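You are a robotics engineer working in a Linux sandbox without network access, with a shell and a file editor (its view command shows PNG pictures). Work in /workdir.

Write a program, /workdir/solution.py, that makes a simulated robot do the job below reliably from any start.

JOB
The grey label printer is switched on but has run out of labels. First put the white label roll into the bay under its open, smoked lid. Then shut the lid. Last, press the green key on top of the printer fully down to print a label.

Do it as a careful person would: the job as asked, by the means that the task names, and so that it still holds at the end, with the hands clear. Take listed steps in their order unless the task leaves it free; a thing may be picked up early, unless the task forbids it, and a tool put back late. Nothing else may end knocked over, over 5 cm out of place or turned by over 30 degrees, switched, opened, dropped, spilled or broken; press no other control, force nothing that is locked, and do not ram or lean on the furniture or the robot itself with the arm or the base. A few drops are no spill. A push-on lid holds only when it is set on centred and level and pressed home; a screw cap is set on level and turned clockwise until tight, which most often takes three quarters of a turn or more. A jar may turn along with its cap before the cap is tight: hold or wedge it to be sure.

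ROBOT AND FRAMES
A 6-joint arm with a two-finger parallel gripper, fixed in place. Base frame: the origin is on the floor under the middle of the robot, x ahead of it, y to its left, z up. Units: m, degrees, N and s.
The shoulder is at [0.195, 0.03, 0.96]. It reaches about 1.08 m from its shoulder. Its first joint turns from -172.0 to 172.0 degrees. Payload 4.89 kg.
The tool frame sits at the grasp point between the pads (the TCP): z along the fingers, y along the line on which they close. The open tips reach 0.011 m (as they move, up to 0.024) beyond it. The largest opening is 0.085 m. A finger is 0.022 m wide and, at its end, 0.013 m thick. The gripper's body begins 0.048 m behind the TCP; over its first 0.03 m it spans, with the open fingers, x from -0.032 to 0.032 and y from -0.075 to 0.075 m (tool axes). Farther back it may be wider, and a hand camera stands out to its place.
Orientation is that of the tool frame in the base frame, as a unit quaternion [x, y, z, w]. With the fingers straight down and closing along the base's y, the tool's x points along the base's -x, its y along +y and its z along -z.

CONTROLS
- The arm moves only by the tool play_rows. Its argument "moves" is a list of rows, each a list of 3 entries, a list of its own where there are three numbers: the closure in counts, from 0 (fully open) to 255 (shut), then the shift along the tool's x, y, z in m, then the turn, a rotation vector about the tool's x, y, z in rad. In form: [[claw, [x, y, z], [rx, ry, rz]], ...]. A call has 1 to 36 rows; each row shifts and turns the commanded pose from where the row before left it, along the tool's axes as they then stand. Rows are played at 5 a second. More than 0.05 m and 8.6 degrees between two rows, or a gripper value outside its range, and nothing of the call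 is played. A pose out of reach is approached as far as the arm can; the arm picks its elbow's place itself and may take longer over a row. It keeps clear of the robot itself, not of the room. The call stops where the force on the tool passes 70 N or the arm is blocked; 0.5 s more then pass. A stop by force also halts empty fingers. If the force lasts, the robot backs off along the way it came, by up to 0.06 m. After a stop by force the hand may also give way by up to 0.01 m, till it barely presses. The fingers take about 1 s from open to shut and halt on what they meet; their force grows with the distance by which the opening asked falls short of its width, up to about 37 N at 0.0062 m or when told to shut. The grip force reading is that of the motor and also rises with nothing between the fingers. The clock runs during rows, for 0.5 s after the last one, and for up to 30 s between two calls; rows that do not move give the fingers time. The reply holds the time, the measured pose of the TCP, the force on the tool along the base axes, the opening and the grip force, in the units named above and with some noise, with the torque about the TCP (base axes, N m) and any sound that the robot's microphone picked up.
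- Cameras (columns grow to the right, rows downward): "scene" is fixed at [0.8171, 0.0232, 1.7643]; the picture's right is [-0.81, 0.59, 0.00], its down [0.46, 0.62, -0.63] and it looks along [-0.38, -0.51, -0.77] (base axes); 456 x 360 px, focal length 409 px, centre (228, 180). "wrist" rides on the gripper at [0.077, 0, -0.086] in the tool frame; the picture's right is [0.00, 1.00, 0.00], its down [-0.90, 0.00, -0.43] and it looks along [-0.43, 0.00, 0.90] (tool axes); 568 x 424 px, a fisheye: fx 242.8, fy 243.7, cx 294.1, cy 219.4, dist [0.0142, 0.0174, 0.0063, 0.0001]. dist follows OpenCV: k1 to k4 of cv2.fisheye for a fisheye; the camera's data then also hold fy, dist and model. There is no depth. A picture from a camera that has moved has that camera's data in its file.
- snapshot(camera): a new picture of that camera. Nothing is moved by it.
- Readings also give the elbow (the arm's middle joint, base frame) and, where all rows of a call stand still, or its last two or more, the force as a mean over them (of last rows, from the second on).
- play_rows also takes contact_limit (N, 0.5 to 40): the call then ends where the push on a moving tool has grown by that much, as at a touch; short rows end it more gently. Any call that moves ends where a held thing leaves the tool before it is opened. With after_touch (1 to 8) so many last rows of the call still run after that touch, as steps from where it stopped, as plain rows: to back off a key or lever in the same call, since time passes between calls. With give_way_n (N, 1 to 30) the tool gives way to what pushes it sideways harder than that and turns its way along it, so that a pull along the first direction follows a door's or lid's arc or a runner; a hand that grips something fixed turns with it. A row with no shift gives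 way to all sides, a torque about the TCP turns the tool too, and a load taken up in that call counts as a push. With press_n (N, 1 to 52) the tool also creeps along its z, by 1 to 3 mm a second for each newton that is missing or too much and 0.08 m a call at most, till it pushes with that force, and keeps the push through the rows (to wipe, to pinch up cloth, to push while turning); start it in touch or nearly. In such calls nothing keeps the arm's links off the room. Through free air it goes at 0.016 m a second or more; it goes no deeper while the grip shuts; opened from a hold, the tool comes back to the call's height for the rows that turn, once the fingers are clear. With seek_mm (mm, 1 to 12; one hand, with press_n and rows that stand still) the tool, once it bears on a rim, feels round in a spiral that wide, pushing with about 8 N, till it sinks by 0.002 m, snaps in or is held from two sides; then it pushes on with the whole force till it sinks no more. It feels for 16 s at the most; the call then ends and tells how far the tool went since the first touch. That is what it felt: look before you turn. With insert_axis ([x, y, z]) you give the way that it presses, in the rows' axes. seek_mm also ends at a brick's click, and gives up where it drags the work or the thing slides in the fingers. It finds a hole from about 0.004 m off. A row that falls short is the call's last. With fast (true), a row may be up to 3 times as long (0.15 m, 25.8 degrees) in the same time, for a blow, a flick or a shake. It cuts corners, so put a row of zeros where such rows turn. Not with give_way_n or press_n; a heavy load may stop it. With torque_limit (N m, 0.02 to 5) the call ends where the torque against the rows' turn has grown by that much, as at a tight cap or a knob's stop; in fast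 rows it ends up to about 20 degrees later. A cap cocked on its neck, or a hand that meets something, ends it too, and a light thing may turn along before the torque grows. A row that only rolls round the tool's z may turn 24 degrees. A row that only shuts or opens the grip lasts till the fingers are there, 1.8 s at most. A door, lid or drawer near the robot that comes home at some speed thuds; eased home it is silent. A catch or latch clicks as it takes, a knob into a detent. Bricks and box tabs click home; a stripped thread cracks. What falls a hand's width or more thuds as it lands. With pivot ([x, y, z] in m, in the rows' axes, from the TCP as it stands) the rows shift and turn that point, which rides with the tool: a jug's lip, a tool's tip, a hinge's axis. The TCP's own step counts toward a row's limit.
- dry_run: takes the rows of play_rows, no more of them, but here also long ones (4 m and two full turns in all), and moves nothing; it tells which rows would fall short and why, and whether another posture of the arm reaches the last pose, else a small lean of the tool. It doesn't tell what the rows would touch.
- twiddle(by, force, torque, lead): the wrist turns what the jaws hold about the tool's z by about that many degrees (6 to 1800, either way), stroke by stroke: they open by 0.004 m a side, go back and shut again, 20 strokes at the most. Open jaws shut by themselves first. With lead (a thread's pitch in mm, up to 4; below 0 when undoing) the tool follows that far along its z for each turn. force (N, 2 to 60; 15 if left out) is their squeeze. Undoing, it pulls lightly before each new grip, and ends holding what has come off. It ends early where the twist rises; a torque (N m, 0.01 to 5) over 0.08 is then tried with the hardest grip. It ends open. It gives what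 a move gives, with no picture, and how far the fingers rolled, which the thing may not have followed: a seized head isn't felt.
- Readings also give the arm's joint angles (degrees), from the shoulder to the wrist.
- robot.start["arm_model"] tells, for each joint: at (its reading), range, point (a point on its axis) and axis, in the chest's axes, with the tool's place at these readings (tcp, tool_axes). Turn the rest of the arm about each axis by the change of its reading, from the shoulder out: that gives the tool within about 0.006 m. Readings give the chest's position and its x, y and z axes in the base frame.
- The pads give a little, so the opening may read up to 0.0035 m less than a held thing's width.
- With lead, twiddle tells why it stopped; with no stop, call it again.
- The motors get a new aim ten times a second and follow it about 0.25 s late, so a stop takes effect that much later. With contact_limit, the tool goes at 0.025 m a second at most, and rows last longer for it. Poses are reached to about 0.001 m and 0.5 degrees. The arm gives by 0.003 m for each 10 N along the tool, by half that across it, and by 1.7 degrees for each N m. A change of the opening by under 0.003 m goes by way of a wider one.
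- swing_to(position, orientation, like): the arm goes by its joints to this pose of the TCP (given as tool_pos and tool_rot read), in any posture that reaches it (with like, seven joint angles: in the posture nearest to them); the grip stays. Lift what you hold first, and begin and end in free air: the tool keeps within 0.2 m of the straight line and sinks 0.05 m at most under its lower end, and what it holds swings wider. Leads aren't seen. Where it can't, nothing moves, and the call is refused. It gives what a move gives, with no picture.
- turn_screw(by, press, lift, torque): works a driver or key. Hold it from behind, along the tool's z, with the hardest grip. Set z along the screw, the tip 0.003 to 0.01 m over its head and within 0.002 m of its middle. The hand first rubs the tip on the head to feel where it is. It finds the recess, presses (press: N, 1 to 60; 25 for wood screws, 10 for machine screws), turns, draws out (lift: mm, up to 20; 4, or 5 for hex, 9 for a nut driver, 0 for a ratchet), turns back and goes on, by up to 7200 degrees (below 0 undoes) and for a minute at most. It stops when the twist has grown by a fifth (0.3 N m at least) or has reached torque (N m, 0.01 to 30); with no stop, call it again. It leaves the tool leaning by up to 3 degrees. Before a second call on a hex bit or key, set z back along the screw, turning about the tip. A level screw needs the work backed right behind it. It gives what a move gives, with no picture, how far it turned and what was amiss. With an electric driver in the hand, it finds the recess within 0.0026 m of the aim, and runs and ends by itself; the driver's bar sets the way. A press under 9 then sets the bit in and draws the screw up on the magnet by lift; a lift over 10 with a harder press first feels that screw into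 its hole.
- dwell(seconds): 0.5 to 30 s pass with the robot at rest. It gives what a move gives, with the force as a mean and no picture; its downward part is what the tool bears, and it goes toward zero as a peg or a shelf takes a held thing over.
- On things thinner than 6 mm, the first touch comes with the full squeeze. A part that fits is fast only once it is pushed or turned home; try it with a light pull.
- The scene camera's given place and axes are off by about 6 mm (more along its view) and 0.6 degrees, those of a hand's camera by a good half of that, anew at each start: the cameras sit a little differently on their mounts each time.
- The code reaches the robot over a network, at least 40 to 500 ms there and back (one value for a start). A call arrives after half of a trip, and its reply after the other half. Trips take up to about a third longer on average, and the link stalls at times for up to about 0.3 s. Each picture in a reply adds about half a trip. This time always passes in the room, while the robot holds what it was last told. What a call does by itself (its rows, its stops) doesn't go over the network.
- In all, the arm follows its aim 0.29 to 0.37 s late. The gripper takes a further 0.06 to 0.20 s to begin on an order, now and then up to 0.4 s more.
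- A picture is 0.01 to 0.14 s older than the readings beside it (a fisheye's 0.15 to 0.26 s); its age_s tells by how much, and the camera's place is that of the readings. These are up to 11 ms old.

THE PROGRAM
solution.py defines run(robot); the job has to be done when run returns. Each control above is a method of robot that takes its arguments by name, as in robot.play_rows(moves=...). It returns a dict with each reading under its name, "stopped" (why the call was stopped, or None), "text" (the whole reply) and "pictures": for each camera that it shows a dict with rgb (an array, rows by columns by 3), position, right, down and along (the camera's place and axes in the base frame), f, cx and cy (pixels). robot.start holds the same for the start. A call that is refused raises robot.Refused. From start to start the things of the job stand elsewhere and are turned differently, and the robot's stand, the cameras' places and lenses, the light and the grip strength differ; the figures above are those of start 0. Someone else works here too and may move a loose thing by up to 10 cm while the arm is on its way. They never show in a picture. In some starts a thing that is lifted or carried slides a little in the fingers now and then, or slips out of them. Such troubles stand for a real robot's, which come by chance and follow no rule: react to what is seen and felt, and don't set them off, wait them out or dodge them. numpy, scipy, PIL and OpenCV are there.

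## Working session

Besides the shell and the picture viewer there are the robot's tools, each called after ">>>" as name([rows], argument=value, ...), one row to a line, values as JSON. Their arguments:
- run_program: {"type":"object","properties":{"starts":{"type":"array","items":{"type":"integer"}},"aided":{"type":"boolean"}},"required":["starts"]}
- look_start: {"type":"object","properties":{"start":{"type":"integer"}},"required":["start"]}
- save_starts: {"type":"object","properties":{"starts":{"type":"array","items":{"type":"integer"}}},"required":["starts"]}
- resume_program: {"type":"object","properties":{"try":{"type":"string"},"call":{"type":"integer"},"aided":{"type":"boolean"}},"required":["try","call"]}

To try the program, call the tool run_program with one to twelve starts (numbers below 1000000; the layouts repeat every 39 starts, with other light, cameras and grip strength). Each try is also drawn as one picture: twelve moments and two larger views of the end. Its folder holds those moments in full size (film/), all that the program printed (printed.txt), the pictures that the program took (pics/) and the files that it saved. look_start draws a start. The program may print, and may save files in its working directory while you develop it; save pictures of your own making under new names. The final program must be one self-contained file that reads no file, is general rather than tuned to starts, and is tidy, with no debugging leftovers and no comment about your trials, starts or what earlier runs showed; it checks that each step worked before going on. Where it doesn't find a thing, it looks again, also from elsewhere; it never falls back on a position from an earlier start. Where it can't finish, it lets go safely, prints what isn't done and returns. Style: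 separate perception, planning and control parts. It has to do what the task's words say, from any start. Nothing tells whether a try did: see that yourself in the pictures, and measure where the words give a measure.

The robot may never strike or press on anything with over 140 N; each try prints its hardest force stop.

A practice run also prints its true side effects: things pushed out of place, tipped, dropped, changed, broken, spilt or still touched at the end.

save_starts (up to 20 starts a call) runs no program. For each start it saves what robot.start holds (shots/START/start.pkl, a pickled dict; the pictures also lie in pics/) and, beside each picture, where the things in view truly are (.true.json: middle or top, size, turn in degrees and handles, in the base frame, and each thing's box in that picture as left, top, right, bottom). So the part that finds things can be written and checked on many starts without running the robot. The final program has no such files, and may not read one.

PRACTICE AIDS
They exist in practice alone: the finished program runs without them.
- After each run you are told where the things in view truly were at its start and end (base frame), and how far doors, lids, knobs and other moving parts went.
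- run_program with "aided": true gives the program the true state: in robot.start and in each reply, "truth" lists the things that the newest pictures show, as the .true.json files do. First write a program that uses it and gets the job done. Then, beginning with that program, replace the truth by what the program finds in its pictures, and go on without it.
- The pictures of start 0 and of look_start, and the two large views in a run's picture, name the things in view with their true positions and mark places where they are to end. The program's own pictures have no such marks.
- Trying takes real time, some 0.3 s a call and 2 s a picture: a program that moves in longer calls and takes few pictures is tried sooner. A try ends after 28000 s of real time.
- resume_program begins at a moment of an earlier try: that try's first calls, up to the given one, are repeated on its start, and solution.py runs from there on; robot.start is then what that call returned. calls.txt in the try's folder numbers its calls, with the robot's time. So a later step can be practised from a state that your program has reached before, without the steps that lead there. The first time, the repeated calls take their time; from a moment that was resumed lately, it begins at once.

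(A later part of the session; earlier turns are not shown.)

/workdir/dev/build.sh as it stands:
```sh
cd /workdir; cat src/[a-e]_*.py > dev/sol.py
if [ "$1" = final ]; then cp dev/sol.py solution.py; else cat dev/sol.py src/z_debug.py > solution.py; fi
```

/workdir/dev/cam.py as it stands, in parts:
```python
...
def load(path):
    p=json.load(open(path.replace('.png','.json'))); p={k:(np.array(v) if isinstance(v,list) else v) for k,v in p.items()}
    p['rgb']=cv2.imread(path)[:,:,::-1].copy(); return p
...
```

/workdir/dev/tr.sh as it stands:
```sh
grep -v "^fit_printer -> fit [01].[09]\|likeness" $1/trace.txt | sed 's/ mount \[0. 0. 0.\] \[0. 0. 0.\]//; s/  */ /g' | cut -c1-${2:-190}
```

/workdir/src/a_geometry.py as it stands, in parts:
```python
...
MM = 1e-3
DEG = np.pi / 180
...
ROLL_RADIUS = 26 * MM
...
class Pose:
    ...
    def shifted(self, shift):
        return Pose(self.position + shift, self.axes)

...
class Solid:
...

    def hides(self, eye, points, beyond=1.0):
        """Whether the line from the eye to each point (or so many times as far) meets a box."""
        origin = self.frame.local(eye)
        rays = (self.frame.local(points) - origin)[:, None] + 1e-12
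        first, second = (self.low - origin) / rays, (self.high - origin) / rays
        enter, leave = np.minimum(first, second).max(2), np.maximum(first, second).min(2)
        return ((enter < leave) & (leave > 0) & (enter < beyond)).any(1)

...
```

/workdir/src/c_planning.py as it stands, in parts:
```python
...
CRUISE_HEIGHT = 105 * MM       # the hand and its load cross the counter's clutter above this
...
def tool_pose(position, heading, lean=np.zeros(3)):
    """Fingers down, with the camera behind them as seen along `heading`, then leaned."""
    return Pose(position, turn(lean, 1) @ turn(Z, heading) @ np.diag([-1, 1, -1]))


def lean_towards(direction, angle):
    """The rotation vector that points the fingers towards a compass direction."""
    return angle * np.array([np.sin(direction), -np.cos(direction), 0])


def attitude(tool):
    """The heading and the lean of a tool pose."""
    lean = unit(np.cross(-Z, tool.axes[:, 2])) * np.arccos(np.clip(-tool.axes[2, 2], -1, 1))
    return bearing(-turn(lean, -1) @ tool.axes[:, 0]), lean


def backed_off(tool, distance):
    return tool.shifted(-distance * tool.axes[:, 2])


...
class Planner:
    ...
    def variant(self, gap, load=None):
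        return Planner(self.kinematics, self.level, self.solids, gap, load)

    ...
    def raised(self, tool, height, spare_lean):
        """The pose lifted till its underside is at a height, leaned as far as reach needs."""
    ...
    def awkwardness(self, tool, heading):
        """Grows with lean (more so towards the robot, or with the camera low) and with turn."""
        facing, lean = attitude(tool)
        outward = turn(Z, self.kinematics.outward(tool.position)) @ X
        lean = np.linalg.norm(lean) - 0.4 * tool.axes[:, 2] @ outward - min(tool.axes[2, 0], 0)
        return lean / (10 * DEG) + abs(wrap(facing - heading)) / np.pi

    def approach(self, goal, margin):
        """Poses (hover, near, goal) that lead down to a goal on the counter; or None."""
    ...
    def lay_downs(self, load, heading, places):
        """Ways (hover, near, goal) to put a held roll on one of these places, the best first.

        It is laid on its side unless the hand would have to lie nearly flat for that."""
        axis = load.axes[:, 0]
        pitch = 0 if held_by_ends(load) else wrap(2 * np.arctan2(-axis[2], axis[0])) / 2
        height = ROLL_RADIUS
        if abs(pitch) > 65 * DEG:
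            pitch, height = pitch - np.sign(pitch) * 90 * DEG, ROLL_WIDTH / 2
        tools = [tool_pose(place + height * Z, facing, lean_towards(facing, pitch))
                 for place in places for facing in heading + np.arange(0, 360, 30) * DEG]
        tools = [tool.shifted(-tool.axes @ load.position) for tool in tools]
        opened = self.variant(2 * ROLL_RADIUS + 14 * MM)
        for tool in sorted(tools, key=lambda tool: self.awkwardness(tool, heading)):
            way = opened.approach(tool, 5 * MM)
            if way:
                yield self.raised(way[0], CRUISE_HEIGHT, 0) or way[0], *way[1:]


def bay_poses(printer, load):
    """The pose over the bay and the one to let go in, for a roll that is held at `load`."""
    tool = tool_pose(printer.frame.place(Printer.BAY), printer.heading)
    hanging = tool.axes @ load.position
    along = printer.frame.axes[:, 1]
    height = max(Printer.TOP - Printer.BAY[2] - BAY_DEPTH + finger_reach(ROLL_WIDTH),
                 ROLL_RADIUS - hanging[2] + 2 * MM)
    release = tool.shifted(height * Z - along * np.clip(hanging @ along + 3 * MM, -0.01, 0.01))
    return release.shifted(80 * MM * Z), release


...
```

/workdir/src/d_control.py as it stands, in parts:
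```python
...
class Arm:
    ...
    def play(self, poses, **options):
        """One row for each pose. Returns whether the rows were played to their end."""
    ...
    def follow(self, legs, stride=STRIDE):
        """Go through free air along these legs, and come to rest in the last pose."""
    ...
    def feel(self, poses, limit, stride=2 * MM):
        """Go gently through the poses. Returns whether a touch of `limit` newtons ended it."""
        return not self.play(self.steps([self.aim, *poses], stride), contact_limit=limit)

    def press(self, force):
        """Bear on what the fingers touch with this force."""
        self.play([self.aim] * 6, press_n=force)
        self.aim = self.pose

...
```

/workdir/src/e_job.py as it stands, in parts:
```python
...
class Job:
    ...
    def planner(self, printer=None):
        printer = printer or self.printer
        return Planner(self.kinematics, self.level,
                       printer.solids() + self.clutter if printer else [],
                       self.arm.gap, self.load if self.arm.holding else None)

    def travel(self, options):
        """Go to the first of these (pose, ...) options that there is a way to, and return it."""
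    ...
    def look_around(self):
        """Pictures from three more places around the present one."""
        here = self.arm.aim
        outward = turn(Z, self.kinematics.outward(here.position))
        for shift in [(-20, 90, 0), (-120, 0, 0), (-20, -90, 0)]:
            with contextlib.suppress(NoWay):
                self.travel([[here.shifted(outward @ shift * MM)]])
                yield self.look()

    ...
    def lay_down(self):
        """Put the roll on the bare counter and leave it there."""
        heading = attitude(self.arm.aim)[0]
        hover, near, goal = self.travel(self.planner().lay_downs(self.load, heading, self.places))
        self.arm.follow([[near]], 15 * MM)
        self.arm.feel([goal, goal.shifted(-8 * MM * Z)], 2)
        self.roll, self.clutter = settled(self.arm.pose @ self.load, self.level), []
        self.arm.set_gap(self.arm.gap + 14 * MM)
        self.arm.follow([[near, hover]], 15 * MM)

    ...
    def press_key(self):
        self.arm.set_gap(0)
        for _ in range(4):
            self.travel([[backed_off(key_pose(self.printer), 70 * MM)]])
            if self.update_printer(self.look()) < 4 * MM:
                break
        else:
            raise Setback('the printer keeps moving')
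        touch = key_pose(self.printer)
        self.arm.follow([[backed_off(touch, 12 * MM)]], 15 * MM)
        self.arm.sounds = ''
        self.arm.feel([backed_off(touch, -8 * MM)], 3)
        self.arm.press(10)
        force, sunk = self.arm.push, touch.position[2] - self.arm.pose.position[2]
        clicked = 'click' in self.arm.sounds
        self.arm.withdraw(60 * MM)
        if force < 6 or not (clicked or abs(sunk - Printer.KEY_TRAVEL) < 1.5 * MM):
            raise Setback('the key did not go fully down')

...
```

```bash
cd /workdir; python3 - <<'EOF'
import re
p='src/e_job.py'; s=open(p).read()
s=s.replace('''        self.arm.follow([[backed_off(touch, 12 * MM)]], 15 * MM)
        self.arm.sounds = ''
        self.arm.feel([backed_off(touch, -8 * MM)], 3)
        self.arm.press(10)
''','''        self.arm.follow([[backed_off(touch, 15 * MM)], [backed_off(touch, 4 * MM)]], 15 * MM)
        self.arm.sounds = ''
        self.arm.press(10)
''')
s=s.replace('''        heading = attitude(self.arm.aim)[0]
        hover, near, goal = self.travel(self.planner().lay_downs(self.load, heading, self.places))
''','''        here = self.arm.aim
        places = sorted(self.places, key=lambda place: np.linalg.norm(place - here.position))
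        ways = self.planner().lay_downs(self.load, attitude(here)[0], places)
        hover, near, goal = self.travel(ways)
''')
open(p,'w').write(s)
p='src/d_control.py'; s=open(p).read()
s=s.replace("self.play([self.aim] * 6, press_n=force)","self.play([self.aim] * 9, press_n=force)")
open(p,'w').write(s)
p='src/c_planning.py'; s=open(p).read()
old=s[s.index("        tools = [tool_pose(place + height * Z, facing"):s.index("def bay_poses(")]
new='''        opened = self.variant(2 * ROLL_RADIUS + 14 * MM)
        for place in places:
            tools = [tool_pose(place + height * Z, facing, lean_towards(facing, pitch))
                     for facing in heading + np.arange(0, 360, 30) * DEG]
            for tool in sorted(tools, key=lambda tool: self.awkwardness(tool, heading)):
                way = opened.approach(tool.shifted(-tool.axes @ load.position), 5 * MM)
                if way:
                    yield self.raised(way[0], CRUISE_HEIGHT, 0) or way[0], *way[1:]


'''
s=s.replace(old,new)
s=s.replace('"""Ways (hover, near, goal) to put a held roll on one of these places, the best first.','"""Ways (hover, near, goal) to put a held roll on these places, in their order.')
open(p,'w').write(s)
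p='src/a_geometry.py'; s=open(p).read()
s=s.replace('''    def hides(self, eye, points, beyond=1.0):
        """Whether the line from the eye to each point (or so many times as far) meets a box."""''','''    def hides(self, eye, points):
        """Whether the line from the eye to each point meets a box."""''').replace("(enter < beyond)","(enter < 1)")
open(p,'w').write(s)
EOF
grep -n "beyond" src/*.py; sh dev/build.sh
```

```text
src/a_geometry.py:146:    beyond = [np.abs(local[:, 0]) - ROLL_WIDTH / 2, np.hypot(*local[:, 1:].T) - ROLL_RADIUS]
src/a_geometry.py:147:    return np.hypot(*np.maximum(beyond, 0))
src/a_geometry.py:156:    """How far the finger tips stand out beyond the TCP at this opening."""
```

>>> run_program(starts=[1,2,4,6,10,12,13,14,15,17,18])

```text
start 1: the program ran to its end; ended at 156 s after 78 calls; force stops 0; side effects: none; picture: runs/022_start1/film.png
truly, at the start (base frame, m): label roll middle [0.71, -0.348, 0.945], turned 87.0 degrees; roll bay top [0.52, -0.59, 0.932], turned -135.0 degrees; label printer lid middle [0.559, -0.629, 1.048], turned to 95.0 degrees (shut 0.0, open 105.0); print key middle [0.447, -0.557, 1.0], slid to -0.0 (shut 0.0, open 0.002); label printer switch middle [0.481, -0.523, 1.004], slid to 0.012 (shut 0.0, open 0.012); label printer middle [0.484, -0.555, 0.959], turned -135.0 degrees
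truly, at the end (base frame, m): label printer lid middle [0.522, -0.593, 1.003], turned to -0.0 degrees (shut 0.0, open 105.0); print key middle [0.447, -0.557, 1.0], slid to -0.0 (shut 0.0, open 0.002); label printer switch middle [0.481, -0.523, 1.004], slid to 0.012 (shut 0.0, open 0.012); label printer middle [0.484, -0.555, 0.959], turned -135.0 degrees; square sticky note pack middle [0.556, -0.756, 0.925], turned -102.0 degrees; pen cap middle [0.713, -0.806, 1.049], turned 6.0 degrees; pen cap middle [0.733, -0.786, 1.049], turned -41.0 degrees; pen cap middle [0.772, -0.747, 1.049], turned -135.0 degrees; pen cap middle [0.673, -0.845, 1.049], turned 100.0 degrees; square sticky note pack middle [0.461, -0.839, 0.925], turned -156.0 degrees; gel pen middle [0.733, -0.786, 0.991], turned -41.0 degrees; gel pen middle [0.713, -0.806, 0.991], turned 6.0 degrees; pen cap middle [0.755, -0.809, 1.049], turned -119.0 degrees; pen cap middle [0.736, -0.829, 1.049], turned -72.0 degrees; pen cap middle [0.775, -0.789, 1.049], turned -166.0 degrees; gel pen middle [0.772, -0.747, 0.991], turned -135.0 degrees
truly, parts that move: label printer lid turns from 0 (shut) to 105 (open) degrees: 95 at the start, -0 to 95 on the way, -0 at the end; print key slides from 0 (shut) to 2 (open) mm: -0 at the start, -0 to 2 on the way, -0 at the end; label printer switch slides from 0 (shut) to 12 (open) mm: 12 at the start, 12 to 12 on the way, 12 at the end; barcode reader switch slides from 0 (shut) to 12 (open) mm: 0 at the start, 0 to 0 on the way, 0 at the end; kitchen scale tare button slides from 0 (shut) to 2 (open) mm: -0 at the start, -0 to -0 on the way, -0 at the end; top drawer unit drawer slides from 0 (shut) to 445 (open) mm: 0 at the start, 0 to 0 on the way,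 0 at the end; second drawer unit drawer slides from 0 (shut) to 445 (open) mm: 0 at the start, 0 to 0 on the way, 0 at the end
Done.

start 2: the program ran to its end; ended at 174 s after 81 calls; force stops 0; side effects: none; picture: runs/022_start2/film.png
truly, at the start (base frame, m): label roll middle [0.442, -0.279, 0.945], turned -64.0 degrees; roll bay top [0.449, -0.52, 0.932], turned -135.0 degrees; label printer lid middle [0.488, -0.559, 1.048], turned to 95.0 degrees (shut 0.0, open 105.0); print key middle [0.376, -0.486, 1.0], slid to -0.0 (shut 0.0, open 0.002); label printer switch middle [0.41, -0.452, 1.004], slid to 0.012 (shut 0.0, open 0.012); label printer middle [0.414, -0.484, 0.959], turned -135.0 degrees
truly, at the end (base frame, m): label printer lid middle [0.451, -0.523, 1.003], turned to -0.0 degrees (shut 0.0, open 105.0); print key middle [0.376, -0.487, 1.0], slid to -0.0 (shut 0.0, open 0.002); label printer switch middle [0.41, -0.453, 1.004], slid to 0.012 (shut 0.0, open 0.012); label printer middle [0.414, -0.485, 0.959], turned -135.0 degrees; square sticky note pack middle [0.485, -0.685, 0.925], turned -102.0 degrees; pen cap middle [0.643, -0.735, 1.049], turned 6.0 degrees; pen cap middle [0.662, -0.716, 1.049], turned -41.0 degrees; square sticky note pack middle [0.39, -0.768, 0.925], turned -156.0 degrees; gel pen middle [0.662, -0.715, 0.991], turned -41.0 degrees; gel pen middle [0.642, -0.735, 0.991], turned 6.0 degrees; gel pen middle [0.702, -0.676, 0.991], turned -135.0 degrees; gel pen middle [0.603, -0.775, 0.991], turned 100.0 degrees; barcode reader switch middle [0.704, -0.36, 0.962], slid to 0.0 (shut 0.0, open 0.012); barcode reader middle [0.725, -0.449, 0.961], turned -135.0 degrees; gel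 pen middle [0.685, -0.738, 0.991], turned -119.0 degrees; gel pen middle [0.704, -0.718, 0.991], turned -166.0 degrees
truly, parts that move: label printer lid turns from 0 (shut) to 105 (open) degrees: 95 at the start, -0 to 95 on the way, -0 at the end; print key slides from 0 (shut) to 2 (open) mm: -0 at the start, -0 to 2 on the way, -0 at the end; label printer switch slides from 0 (shut) to 12 (open) mm: 12 at the start, 12 to 12 on the way, 12 at the end; barcode reader switch slides from 0 (shut) to 12 (open) mm: 0 at the start, 0 to 0 on the way, 0 at the end; kitchen scale tare button slides from 0 (shut) to 2 (open) mm: -0 at the start, -0 to -0 on the way, -0 at the end
Done.

start 4: the program ran to its end; ended at 188 s after 86 calls; force stops 0; side effects: none; picture: runs/022_start4/film.png
truly, at the start (base frame, m): label roll middle [0.639, -0.227, 0.945], turned -175.0 degrees; roll bay top [0.449, -0.52, 0.932], turned -135.0 degrees; label printer lid middle [0.488, -0.559, 1.048], turned to 95.0 degrees (shut 0.0, open 105.0); print key middle [0.376, -0.486, 1.0], slid to -0.0 (shut 0.0, open 0.002); label printer switch middle [0.41, -0.452, 1.004], slid to 0.012 (shut 0.0, open 0.012); label printer middle [0.414, -0.484, 0.959], turned -135.0 degrees; barcode reader switch middle [0.704, -0.36, 0.962], slid to 0.0 (shut 0.0, open 0.012)
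truly, at the end (base frame, m): label printer lid middle [0.452, -0.522, 1.003], turned to -0.0 degrees (shut 0.0, open 105.0); print key middle [0.376, -0.486, 1.0], slid to -0.0 (shut 0.0, open 0.002); label printer switch middle [0.41, -0.452, 1.004], slid to 0.012 (shut 0.0, open 0.012); label printer middle [0.414, -0.484, 0.959], turned -135.0 degrees; square sticky note pack middle [0.485, -0.685, 0.925], turned -102.0 degrees; square sticky note pack middle [0.39, -0.768, 0.925], turned -156.0 degrees; gel pen middle [0.662, -0.715, 0.991], turned -41.0 degrees; gel pen middle [0.642, -0.735, 0.991], turned 6.0 degrees; gel pen middle [0.702, -0.676, 0.991], turned -135.0 degrees; gel pen middle [0.603, -0.775, 0.991], turned 100.0 degrees; barcode reader switch middle [0.704, -0.36, 0.962], slid to 0.0 (shut 0.0, open 0.012); barcode reader middle [0.725, -0.449, 0.961], turned -135.0 degrees; gel pen middle [0.704, -0.718, 0.991], turned -166.0 degrees; gel pen middle [0.645, -0.778, 0.991], turned -25.0 degrees; gel pen middle [0.724, -0.698, 0.991], turned 147.0 degrees; gel pen middle [0.625, -0.797, 0.991], turned 22.0 degrees
truly, parts that move: label printer lid turns from 0 (shut) to 105 (open) degrees: 95 at the start, -0 to 95 on the way, -0 at the end; print key slides from 0 (shut) to 2 (open) mm: -0 at the start, -0 to 2 on the way, -0 at the end; label printer switch slides from 0 (shut) to 12 (open) mm: 12 at the start, 12 to 12 on the way, 12 at the end; barcode reader switch slides from 0 (shut) to 12 (open) mm: 0 at the start, 0 to 0 on the way, 0 at the end; kitchen scale tare button slides from 0 (shut) to 2 (open) mm: -0 at the start, -0 to -0 on the way, -0 at the end
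Done.

start 6: the program ran to its end; ended at 188 s after 79 calls; force stops 0; side effects: none; picture: runs/022_start6/film.png
truly, at the start (base frame, m): label roll middle [0.685, -0.397, 0.945], turned 4.0 degrees; label printer lid middle [0.594, -0.594, 1.048], turned to 95.0 degrees (shut 0.0, open 105.0); print key middle [0.482, -0.522, 1.0], slid to -0.0 (shut 0.0, open 0.002); label printer switch middle [0.516, -0.488, 1.004], slid to 0.012 (shut 0.0, open 0.012); label printer middle [0.52, -0.52, 0.959], turned -135.0 degrees
truly, at the end (base frame, m): label printer lid middle [0.558, -0.557, 1.003], turned to -0.0 degrees (shut 0.0, open 105.0); print key middle [0.482, -0.522, 1.0], slid to -0.0 (shut 0.0, open 0.002); label printer switch middle [0.516, -0.488, 1.004], slid to 0.012 (shut 0.0, open 0.012); label printer middle [0.52, -0.52, 0.959], turned -135.0 degrees; square sticky note pack middle [0.591, -0.721, 0.925], turned -102.0 degrees; pen cap middle [0.749, -0.771, 1.049], turned 6.0 degrees; pen cap middle [0.768, -0.751, 1.049], turned -41.0 degrees; pen cap middle [0.709, -0.81, 1.049], turned 100.0 degrees; pen cap middle [0.807, -0.711, 1.049], turned -135.0 degrees; square sticky note pack middle [0.496, -0.804, 0.925], turned -156.0 degrees; gel pen middle [0.768, -0.751, 0.991], turned -41.0 degrees; gel pen middle [0.748, -0.771, 0.991], turned 6.0 degrees; pen cap middle [0.791, -0.774, 1.049], turned -119.0 degrees; pen cap middle [0.771, -0.794, 1.049], turned -72.0 degrees; pen cap middle [0.751, -0.813, 1.049], turned -25.0 degrees; gel pen middle [0.808, -0.711, 0.991], turned -135.0 degrees
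truly, parts that move: label printer lid turns from 0 (shut) to 105 (open) degrees: 95 at the start, -0 to 95.1 on the way, -0 at the end; print key slides from 0 (shut) to 2 (open) mm: -0 at the start, -0 to 2 on the way, -0 at the end; label printer switch slides from 0 (shut) to 12 (open) mm: 12 at the start, 12 to 12 on the way, 12 at the end; barcode reader switch slides from 0 (shut) to 12 (open) mm: 0 at the start, 0 to 0 on the way, 0 at the end; kitchen scale tare button slides from 0 (shut) to 2 (open) mm: -0 at the start, -0 to -0 on the way, -0 at the end
Done.

start 10: the program ran to its end; ended at 172 s after 79 calls; force stops 0; side effects: none; picture: runs/022_start10/film.png
truly, at the start (base frame, m): label roll middle [0.612, -0.313, 0.945], turned -179.0 degrees; label printer lid middle [0.488, -0.629, 1.048], turned to 95.0 degrees (shut 0.0, open 105.0); print key middle [0.376, -0.557, 1.0], slid to -0.0 (shut 0.0, open 0.002)
truly, at the end (base frame, m): label printer lid middle [0.451, -0.593, 1.003], turned to -0.0 degrees (shut 0.0, open 105.0); print key middle [0.376, -0.557, 1.0], slid to -0.0 (shut 0.0, open 0.002); label printer switch middle [0.41, -0.523, 1.004], slid to 0.012 (shut 0.0, open 0.012); label printer middle [0.414, -0.555, 0.959], turned -135.0 degrees; square sticky note pack middle [0.485, -0.756, 0.925], turned -102.0 degrees; square sticky note pack middle [0.39, -0.839, 0.925], turned -156.0 degrees; gel pen middle [0.662, -0.786, 0.991], turned -41.0 degrees; gel pen middle [0.642, -0.806, 0.991], turned 6.0 degrees; gel pen middle [0.702, -0.747, 0.991], turned -135.0 degrees; gel pen middle [0.603, -0.846, 0.991], turned 100.0 degrees; barcode reader switch middle [0.704, -0.431,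 0.962], slid to 0.0 (shut 0.0, open 0.012); barcode reader middle [0.725, -0.52, 0.961], turned -135.0 degrees; gel pen middle [0.704, -0.789, 0.991], turned -166.0 degrees; gel pen middle [0.645, -0.848, 0.991], turned -25.0 degrees; gel pen middle [0.625, -0.868, 0.991], turned 22.0 degrees; square sticky note pack middle [0.531, -0.891, 0.925], turned -131.0 degrees
truly, parts that move: label printer lid turns from 0 (shut) to 105 (open) degrees: 95 at the start, -0 to 95 on the way, -0 at the end; print key slides from 0 (shut) to 2 (open) mm: -0 at the start, -0 to 2 on the way, -0 at the end; label printer switch slides from 0 (shut) to 12 (open) mm: 12 at the start, 12 to 12 on the way, 12 at the end; barcode reader switch slides from 0 (shut) to 12 (open) mm: 0 at the start, 0 to 0 on the way, 0 at the end; kitchen scale tare button slides from 0 (shut) to 2 (open) mm: -0 at the start, -0 to -0 on the way, -0 at the end
Done.

start 12: the program ran to its end; ended at 168 s after 80 calls; force stops 0; side effects: none; picture: runs/022_start12/film.png
truly, at the start (base frame, m): label roll middle [0.6, -0.109, 0.945], turned 73.0 degrees; roll bay top [0.484, -0.484, 0.932], turned -135.0 degrees; label printer lid middle [0.523, -0.523, 1.048], turned to 95.0 degrees (shut 0.0, open 105.0); print key middle [0.412, -0.451, 1.0], slid to -0.0 (shut 0.0, open 0.002); label printer switch middle [0.446, -0.417, 1.004], slid to 0.012 (shut 0.0, open 0.012)
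truly, at the end (base frame, m): label printer lid middle [0.487, -0.487, 1.003], turned to -0.0 degrees (shut 0.0, open 105.0); print key middle [0.412, -0.451, 1.0], slid to -0.0 (shut 0.0, open 0.002); label printer switch middle [0.446, -0.417, 1.004], slid to 0.012 (shut 0.0, open 0.012); label printer middle [0.449, -0.449, 0.959], turned -135.0 degrees; square sticky note pack middle [0.521, -0.65, 0.925], turned -102.0 degrees; square sticky note pack middle [0.425, -0.733, 0.925], turned -156.0 degrees; gel pen middle [0.697, -0.68, 0.991], turned -41.0 degrees; gel pen middle [0.678, -0.7, 0.991], turned 6.0 degrees; gel pen middle [0.737, -0.641, 0.991], turned -135.0 degrees; gel pen middle [0.638, -0.74, 0.991], turned 100.0 degrees; barcode reader switch middle [0.74, -0.325, 0.962], slid to 0.0 (shut 0.0, open 0.012); barcode reader middle [0.76, -0.414, 0.961], turned -135.0 degrees; gel pen middle [0.74, -0.683, 0.991], turned -166.0 degrees; gel pen middle [0.68, -0.742, 0.991], turned -25.0 degrees; gel pen middle [0.76, -0.663, 0.991], turned 147.0 degrees; gel pen middle [0.661, -0.762, 0.991], turned 22.0 degrees
truly, parts that move: label printer lid turns from 0 (shut) to 105 (open) degrees: 95 at the start, -0 to 95 on the way, -0 at the end; print key slides from 0 (shut) to 2 (open) mm: -0 at the start, -0 to 2 on the way, -0 at the end; label printer switch slides from 0 (shut) to 12 (open) mm: 12 at the start, 12 to 12 on the way, 12 at the end; barcode reader switch slides from 0 (shut) to 12 (open) mm: 0 at the start, 0 to 0 on the way, 0 at the end; kitchen scale tare button slides from 0 (shut) to 2 (open) mm: -0 at the start, -0 to -0 on the way, -0 at the end
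Done.

start 13: the program ran to its end; ended at 169 s after 74 calls; force stops 0; side effects: none; picture: runs/022_start13/film.png
truly, at the start (base frame, m): label roll middle [0.484, -0.201, 0.945], turned -168.0 degrees; label printer lid middle [0.488, -0.559, 1.048], turned to 95.0 degrees (shut 0.0, open 105.0); print key middle [0.376, -0.486, 1.0], slid to -0.0 (shut 0.0, open 0.002); label printer switch middle [0.41, -0.452, 1.004], slid to 0.012 (shut 0.0, open 0.012)
truly, at the end (base frame, m): label printer lid middle [0.452, -0.522, 1.003], turned to -0.0 degrees (shut 0.0, open 105.0); print key middle [0.376, -0.486, 1.0], slid to -0.0 (shut 0.0, open 0.002); label printer switch middle [0.41, -0.452, 1.004], slid to 0.012 (shut 0.0, open 0.012); label printer middle [0.414, -0.484, 0.959], turned -135.0 degrees; square sticky note pack middle [0.485, -0.685, 0.925], turned -102.0 degrees; pen cap middle [0.643, -0.735, 1.049], turned 6.0 degrees; pen cap middle [0.662, -0.716, 1.049], turned -41.0 degrees; pen cap middle [0.701, -0.676, 1.049], turned -135.0 degrees; pen cap middle [0.603, -0.775, 1.049], turned 100.0 degrees; square sticky note pack middle [0.39, -0.768, 0.925], turned -156.0 degrees; gel pen middle [0.662, -0.715, 0.991], turned -41.0 degrees; gel pen middle [0.642, -0.735, 0.991], turned 6.0 degrees; pen cap middle [0.684, -0.738, 1.049], turned -119.0 degrees; pen cap middle [0.665, -0.758, 1.049], turned -72.0 degrees; pen cap middle [0.704, -0.718, 1.049], turned -166.0 degrees; pen cap middle [0.645, -0.778, 1.049], turned -25.0 degrees
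truly, parts that move: label printer lid turns from 0 (shut) to 105 (open) degrees: 95 at the start, -0 to 95 on the way, -0 at the end; print key slides from 0 (shut) to 2 (open) mm: -0 at the start, -0 to 2 on the way, -0 at the end; label printer switch slides from 0 (shut) to 12 (open) mm: 12 at the start, 12 to 12 on the way, 12 at the end; barcode reader switch slides from 0 (shut) to 12 (open) mm: 0 at the start, 0 to 0 on the way, 0 at the end; kitchen scale tare button slides from 0 (shut) to 2 (open) mm: -0 at the start, -0 to -0 on the way, -0 at the end; top drawer unit drawer slides from 0 (shut) to 445 (open) mm: 0 at the start, 0 to 0 on the way, 0 at the end
Setback: the roll slipped out of the fingers.
Done.

start 14: the program ran to its end; ended at 183 s after 78 calls; force stops 0; side effects: none; picture: runs/022_start14/film.png
truly, at the start (base frame, m): label roll middle [0.56, -0.386, 0.945], turned 80.0 degrees; label printer lid middle [0.488, -0.559, 1.048], turned to 95.0 degrees (shut 0.0, open 105.0); print key middle [0.376, -0.486, 1.0], slid to -0.0 (shut 0.0, open 0.002); label printer switch middle [0.41, -0.452, 1.004], slid to 0.012 (shut 0.0, open 0.012)
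truly, at the end (base frame, m): label printer lid middle [0.452, -0.522, 1.003], turned to -0.0 degrees (shut 0.0, open 105.0); print key middle [0.376, -0.486, 1.0], slid to -0.0 (shut 0.0, open 0.002); label printer switch middle [0.41, -0.452, 1.004], slid to 0.012 (shut 0.0, open 0.012); label printer middle [0.414, -0.484, 0.959], turned -135.0 degrees; square sticky note pack middle [0.485, -0.685, 0.925], turned -102.0 degrees; pen cap middle [0.643, -0.735, 1.049], turned 6.0 degrees; pen cap middle [0.662, -0.716, 1.049], turned -41.0 degrees; pen cap middle [0.701, -0.676, 1.049], turned -135.0 degrees; pen cap middle [0.603, -0.775, 1.049], turned 100.0 degrees; square sticky note pack middle [0.39, -0.768, 0.925], turned -156.0 degrees; gel pen middle [0.662, -0.715, 0.991], turned -41.0 degrees; gel pen middle [0.642, -0.735, 0.991], turned 6.0 degrees; pen cap middle [0.684, -0.738, 1.049], turned -119.0 degrees; pen cap middle [0.665, -0.758, 1.049], turned -72.0 degrees; pen cap middle [0.704, -0.718, 1.049], turned -166.0 degrees; gel pen middle [0.702, -0.676, 0.991], turned -135.0 degrees
truly, parts that move: label printer lid turns from 0 (shut) to 105 (open) degrees: 95 at the start, -0 to 95 on the way, -0 at the end; print key slides from 0 (shut) to 2 (open) mm: -0 at the start, -0 to 2 on the way, -0 at the end; label printer switch slides from 0 (shut) to 12 (open) mm: 12 at the start, 12 to 12 on the way, 12 at the end; barcode reader switch slides from 0 (shut) to 12 (open) mm: 0 at the start, 0 to 0 on the way, 0 at the end; kitchen scale tare button slides from 0 (shut) to 2 (open) mm: -0 at the start, -0 to -0 on the way, -0 at the end
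Setback: the roll slipped out of the fingers.
Done.

start 15: the program ran to its end; ended at 168 s after 81 calls; force stops 0; side effects: none; picture: runs/022_start15/film.png
truly, at the start (base frame, m): label roll middle [0.532, -0.13, 0.945], turned -11.0 degrees; label printer lid middle [0.488, -0.559, 1.048], turned to 95.0 degrees (shut 0.0, open 105.0); print key middle [0.376, -0.486, 1.0], slid to -0.0 (shut 0.0, open 0.002); label printer switch middle [0.41, -0.453, 1.004], slid to 0.012 (shut 0.0, open 0.012); label printer middle [0.414, -0.484, 0.959], turned -135.0 degrees
truly, at the end (base frame, m): label printer lid middle [0.451, -0.522, 1.003], turned to -0.0 degrees (shut 0.0, open 105.0); print key middle [0.376, -0.487, 1.0], slid to -0.0 (shut 0.0, open 0.002); label printer switch middle [0.41, -0.453, 1.004], slid to 0.012 (shut 0.0, open 0.012); label printer middle [0.414, -0.484, 0.959], turned -135.0 degrees; square sticky note pack middle [0.485, -0.685, 0.925], turned -102.0 degrees; square sticky note pack middle [0.39, -0.768, 0.925], turned -156.0 degrees; gel pen middle [0.662, -0.716, 0.991], turned -41.0 degrees; gel pen middle [0.642, -0.735, 0.991], turned 6.0 degrees; gel pen middle [0.701, -0.676, 0.991], turned -135.0 degrees; gel pen middle [0.602, -0.775, 0.991], turned 100.0 degrees; barcode reader switch middle [0.704, -0.361, 0.962], slid to 0.0 (shut 0.0, open 0.012); barcode reader middle [0.725, -0.449, 0.961], turned -135.0 degrees; gel pen middle [0.704, -0.718, 0.991], turned -166.0 degrees; gel pen middle [0.645, -0.778, 0.991], turned -25.0 degrees; gel pen middle [0.724, -0.699, 0.991], turned 147.0 degrees; gel pen middle [0.625, -0.798, 0.991], turned 22.0 degrees
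truly, parts that move: label printer lid turns from 0 (shut) to 105 (open) degrees: 95 at the start, -0 to 95 on the way, -0 at the end; print key slides from 0 (shut) to 2 (open) mm: -0 at the start, -0 to 2 on the way, -0 at the end; label printer switch slides from 0 (shut) to 12 (open) mm: 12 at the start, 12 to 12 on the way, 12 at the end; barcode reader switch slides from 0 (shut) to 12 (open) mm: 0 at the start, 0 to 0 on the way, 0 at the end; kitchen scale tare button slides from 0 (shut) to 2 (open) mm: -0 at the start, -0 to -0 on the way, -0 at the end
Done.

start 17: the program ran to its end; ended at 154 s after 74 calls; force stops 0; side effects: none; picture: runs/022_start17/film.png
truly, at the start (base frame, m): label roll middle [0.587, -0.485, 0.945], turned 144.0 degrees; roll bay top [0.484, -0.626, 0.932], turned -135.0 degrees; label printer lid middle [0.523, -0.665, 1.048], turned to 95.0 degrees (shut 0.0, open 105.0); print key middle [0.412, -0.592, 1.0], slid to -0.0 (shut 0.0, open 0.002)
truly, at the end (base frame, m): label printer lid middle [0.487, -0.628, 1.003], turned to -0.0 degrees (shut 0.0, open 105.0); print key middle [0.412, -0.592, 1.0], slid to -0.0 (shut 0.0, open 0.002); label printer switch middle [0.446, -0.559, 1.004], slid to 0.012 (shut 0.0, open 0.012); label printer middle [0.449, -0.59, 0.959], turned -135.0 degrees; square sticky note pack middle [0.521, -0.791, 0.925], turned -102.0 degrees; square sticky note pack middle [0.426, -0.874, 0.925], turned -156.0 degrees; gel pen middle [0.697, -0.822, 0.991], turned -41.0 degrees; gel pen middle [0.678, -0.841, 0.991], turned 6.0 degrees; gel pen middle [0.737, -0.782, 0.991], turned -135.0 degrees; gel pen middle [0.638, -0.881, 0.991], turned 100.0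 degrees; barcode reader switch middle [0.74, -0.467, 0.962], slid to 0.0 (shut 0.0, open 0.012); barcode reader middle [0.76, -0.555, 0.961], turned -135.0 degrees; gel pen middle [0.74, -0.824, 0.991], turned -166.0 degrees; gel pen middle [0.68, -0.884, 0.991], turned -25.0 degrees; gel pen middle [0.76, -0.805, 0.991], turned 147.0 degrees; gel pen middle [0.661, -0.904, 0.991], turned 22.0 degrees
truly, parts that move: label printer lid turns from 0 (shut) to 105 (open) degrees: 95 at the start, -0 to 95 on the way, -0 at the end; print key slides from 0 (shut) to 2 (open) mm: -0 at the start, -0 to 2 on the way, -0 at the end; label printer switch slides from 0 (shut) to 12 (open) mm: 12 at the start, 12 to 12 on the way, 12 at the end; barcode reader switch slides from 0 (shut) to 12 (open) mm: 0 at the start, 0 to 0 on the way, 0 at the end; kitchen scale tare button slides from 0 (shut) to 2 (open) mm: -0 at the start, -0 to -0 on the way, -0 at the end
Done.

start 18: the program ran to its end; ended at 196 s after 93 calls; force stops 0; side effects: none; picture: runs/022_start18/film.png
truly, at the start (base frame, m): label roll middle [0.632, -0.14, 0.945], turned -86.0 degrees; roll bay top [0.484, -0.484, 0.932], turned -135.0 degrees; label printer lid middle [0.523, -0.523, 1.048], turned to 95.0 degrees (shut 0.0, open 105.0); print key middle [0.412, -0.451, 1.0], slid to -0.0 (shut 0.0, open 0.002); label printer switch middle [0.445, -0.417, 1.004], slid to 0.012 (shut 0.0, open 0.012); label printer middle [0.449, -0.449, 0.959], turned -135.0 degrees
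truly, at the end (base frame, m): label printer lid middle [0.487, -0.486, 1.003], turned to -0.0 degrees (shut 0.0, open 105.0); print key middle [0.412, -0.451, 1.0], slid to -0.0 (shut 0.0, open 0.002); label printer switch middle [0.446, -0.417, 1.004], slid to 0.012 (shut 0.0, open 0.012); label printer middle [0.45, -0.449, 0.959], turned -135.0 degrees; square sticky note pack middle [0.521, -0.65, 0.925], turned -102.0 degrees; pen cap middle [0.698, -0.68, 1.049], turned -41.0 degrees; pen cap middle [0.678, -0.7, 1.049], turned 6.0 degrees; pen cap middle [0.737, -0.641, 1.049], turned -135.0 degrees; pen cap middle [0.638, -0.739, 1.049], turned 100.0 degrees; square sticky note pack middle [0.425, -0.733, 0.925], turned -156.0 degrees; gel pen middle [0.697, -0.68, 0.991], turned -41.0 degrees; gel pen middle [0.677, -0.7, 0.991], turned 6.0 degrees; pen cap middle [0.72, -0.703, 1.049], turned -119.0 degrees; pen cap middle [0.7, -0.723, 1.049], turned -72.0 degrees; pen cap middle [0.739, -0.683, 1.049], turned -166.0 degrees; gel pen middle [0.737, -0.641, 0.991], turned -135.0 degrees
truly, parts that move: label printer lid turns from 0 (shut) to 105 (open) degrees: 95 at the start, -0 to 95 on the way, -0 at the end; print key slides from 0 (shut) to 2 (open) mm: -0 at the start, -0 to 2 on the way, -0 at the end; label printer switch slides from 0 (shut) to 12 (open) mm: 12 at the start, 12 to 12 on the way, 12 at the end; barcode reader switch slides from 0 (shut) to 12 (open) mm: 0 at the start, 0 to 0 on the way, 0 at the end; kitchen scale tare button slides from 0 (shut) to 2 (open) mm: -0 at the start, -0 to -0 on the way, -0 at the end; top drawer unit drawer slides from 0 (shut) to 445 (open) mm: 0 at the start, 0 to 0 on the way, 0 at the end
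Done.
```

```bash
cd /workdir; for s in 13 14; do echo "--- $s"; sh dev/tr.sh runs/022_start$s 170 | sed -n '/== put_roll/,/== shut_lid/p'; done; for s in 1 2 4 6 10 12 13 14 15 17 18; do sed -n '/== press_key/,/== finish/p' runs/022_start$s/trace.txt | grep "contact_limit\|press_n" | sed 's/  */ /g; s/stopped in row.*as much//' | cut -c1-170; done
cat > dev/bay.py <<'EOF'
import sys,glob,cv2,numpy as np
ims=[]
for d in sys.argv[1:]:
    fs=sorted(glob.glob(d+'/pics/*_wrist.png'))
    col=[]
    for f in (fs[-3],fs[-2]):
        im=cv2.imread(f)[60:270,215:375].copy(); cv2.putText(im,d.split('start')[1]+' '+f[-13:-10],(2,12),0,.45,(0,255,255)); col.append(im)
    ims.append(np.vstack(col))
while len(ims)%6: ims.append(ims[0]*0)
cv2.imwrite('/workdir/dev/t.png',np.vstack([np.hstack(ims[i:i+6]) for i in range(0,len(ims),6)]))
EOF
python3 dev/bay.py runs/022_*
```

```text
--- 13
== put_roll_into_bay
route [-249.9 -151.2 165. ] h-33 l0 | [ 0. 47.1 165. ] h0 l0
 play n23 t101 at [ 1.2 46.4 165.3] h-0 l0 err [-1.4 -0.3 0.3] F[ 0.3 -0.1 0. ] gap42.9 
held_roll -> pose [ 444.7 -519.2 1055.1] yaw 45.0 (0.1s)
 play n3 t103 at [ 0.8 47.2 165. ] h-0 l0 err [-0.8 -0.3 -0. ] F[ 1. -0.2 0.4] gap42.9 
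 play n28 {'contact_limit': 3} t109 at [ 1. 47.4 100. ] h-0 l0 err [-0.8 -0.6 15. ] F[ 0. 1.2 -0.1] gap0.1 stopped in row 25: the held thing left the tool; the command 
!! put_roll_into_bay the roll slipped out of the fingers
!! load_roll the roll slipped out of the fingers
== get_clear
 play n10 t112 at [ 0.8 47.4 179.5] h-0 l0 err [ 0.1 0.2 -0.5] F[-0.9 0.9 0.3] gap0.1 
== load_roll
 play n1 t117 at [ 0.8 47.4 179.6] h-0 l0 err [0. 0. 0.1] F[0. 0. 0.5] gap84.7 
route [ 0.8 47.4 212.4] h-0 l0 | [ -1. 45.2 212.4] h0 l0
 play n8 t120 at [ -0.9 44.8 212.5] h-0 l0 err [-0.3 0.2 0.1] F[0.2 0. 0.4] gap84.7 
roll_in_bay -> True (1.1s)
== shut_lid
--- 14
== put_roll_into_bay
route [-173. 33. 165.] h35 l0 | [ 0. 47.1 165. ] h0 l0
 play n17 t108 at [ 0.1 48. 164.6] h0 l0 err [ 0.6 -0.7 -0.4] F[ 0.6 0.6 -0.6] gap42.9 
held_roll -> pose [ 448.2 -517.4 1057.1] yaw 44.7 (0.1s)
 play n3 t110 at [ 0.4 48.4 164.6] h0 l0 err [ 0.2 -0.8 -0.4] F[0. 0.7 0.6] gap42.9 
 play n28 {'contact_limit': 3} t117 at [ 0.1 47.9 87.7] h0 l0 err [-0. -0.2 2.7] F[-1. -0.8 1.2] gap8.6 stopped in row 28: the force on the tool changed by as much 
!! put_roll_into_bay the roll slipped out of the fingers
!! load_roll the roll slipped out of the fingers
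== get_clear
 play n10 t120 at [ 0. 48.8 166.1] h0 l0 err [ 0.9 -0.5 -1.6] F[-0.2 0. -0.4] gap0.1 
== load_roll
 play n1 t125 at [ 0. 48.8 166.1] h0 l0 err [0. 0. 0.] F[-0.1 -0.2 -0.3] gap85.0 
route [ 0. 48.8 212.6] h0 l0 | [ 0.2 44.6 212.3] h0 l0
 play n9 t129 at [ 0.7 44.8 212.8] h-0 l0 err [-0.2 -0.5 0.5] F[ 0.7 -0.2 0.1] gap85.0 
roll_in_bay -> True (1.3s)
== shut_lid
 play n9 {'press_n': 10} t148 at [ 27.3 -24.4 105.4] h-0 l0 err [ 0.9 0.1 -5.6] F[ 1. -1.6 9.1] gap0.0 click 
 play n9 {'press_n': 10} t165 at [ 27. -25.8 104.6] h-0 l0 err [ 0.2 1.2 -6.4] F[-0.5 0.3 8.8] gap0.1 click 
 play n9 {'press_n': 10} t179 at [ 28.6 -24.4 104.5] h-0 l0 err [-0. -0.8 -6.5] F[-0.6 2.1 10.6] gap0.1 click 
 play n9 {'press_n': 10} t179 at [ 28. -25.5 104.7] h-0 l0 err [-0.4 0.3 -6.3] F[ 0.5 1.4 10.2] gap0.1 click 
 play n9 {'press_n': 10} t164 at [ 27.3 -24.9 104.8] h0 l1 err [ 0.6 0.5 -6.2] F[-0.1 0.4 8.6] gap0.0 click 
 play n9 {'press_n': 10} t160 at [ 28.9 -24.9 104.6] h0 l0 err [-0.5 -0.7 -6.4] F[-0.5 2.3 11.5] gap0.0 click 
 play n9 {'press_n': 10} t160 at [ 28.5 -24.3 104.5] h0 l0 err [ 0.2 -0.8 -6.5] F[0. 0.8 9.4] gap0.1 click 
 play n9 {'press_n': 10} t172 at [ 27.9 -25.8 105.4] h-0 l0 err [-0.5 0.6 -5.6] F[0.4 0.6 9.5] gap0.0 click 
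 play n9 {'press_n': 10} t160 at [ 26.9 -25.1 105.4] h-0 l0 err [ 0.6 0.8 -5.6] F[-2.6 3.1 9.5] gap0.2 click 
 play n9 {'press_n': 10} t146 at [ 28.5 -25.6 105.6] h0 l0 err [-0.8 0. -5.4] F[ 0.4 1.1 10.3] gap0.3 click 
 play n9 {'press_n': 10} t188 at [ 28.3 -24. 104.5] h0 l0 err [ 0.5 -0.9 -6.5] F[-0.4 1.5 8.7] gap0.0 click 
```

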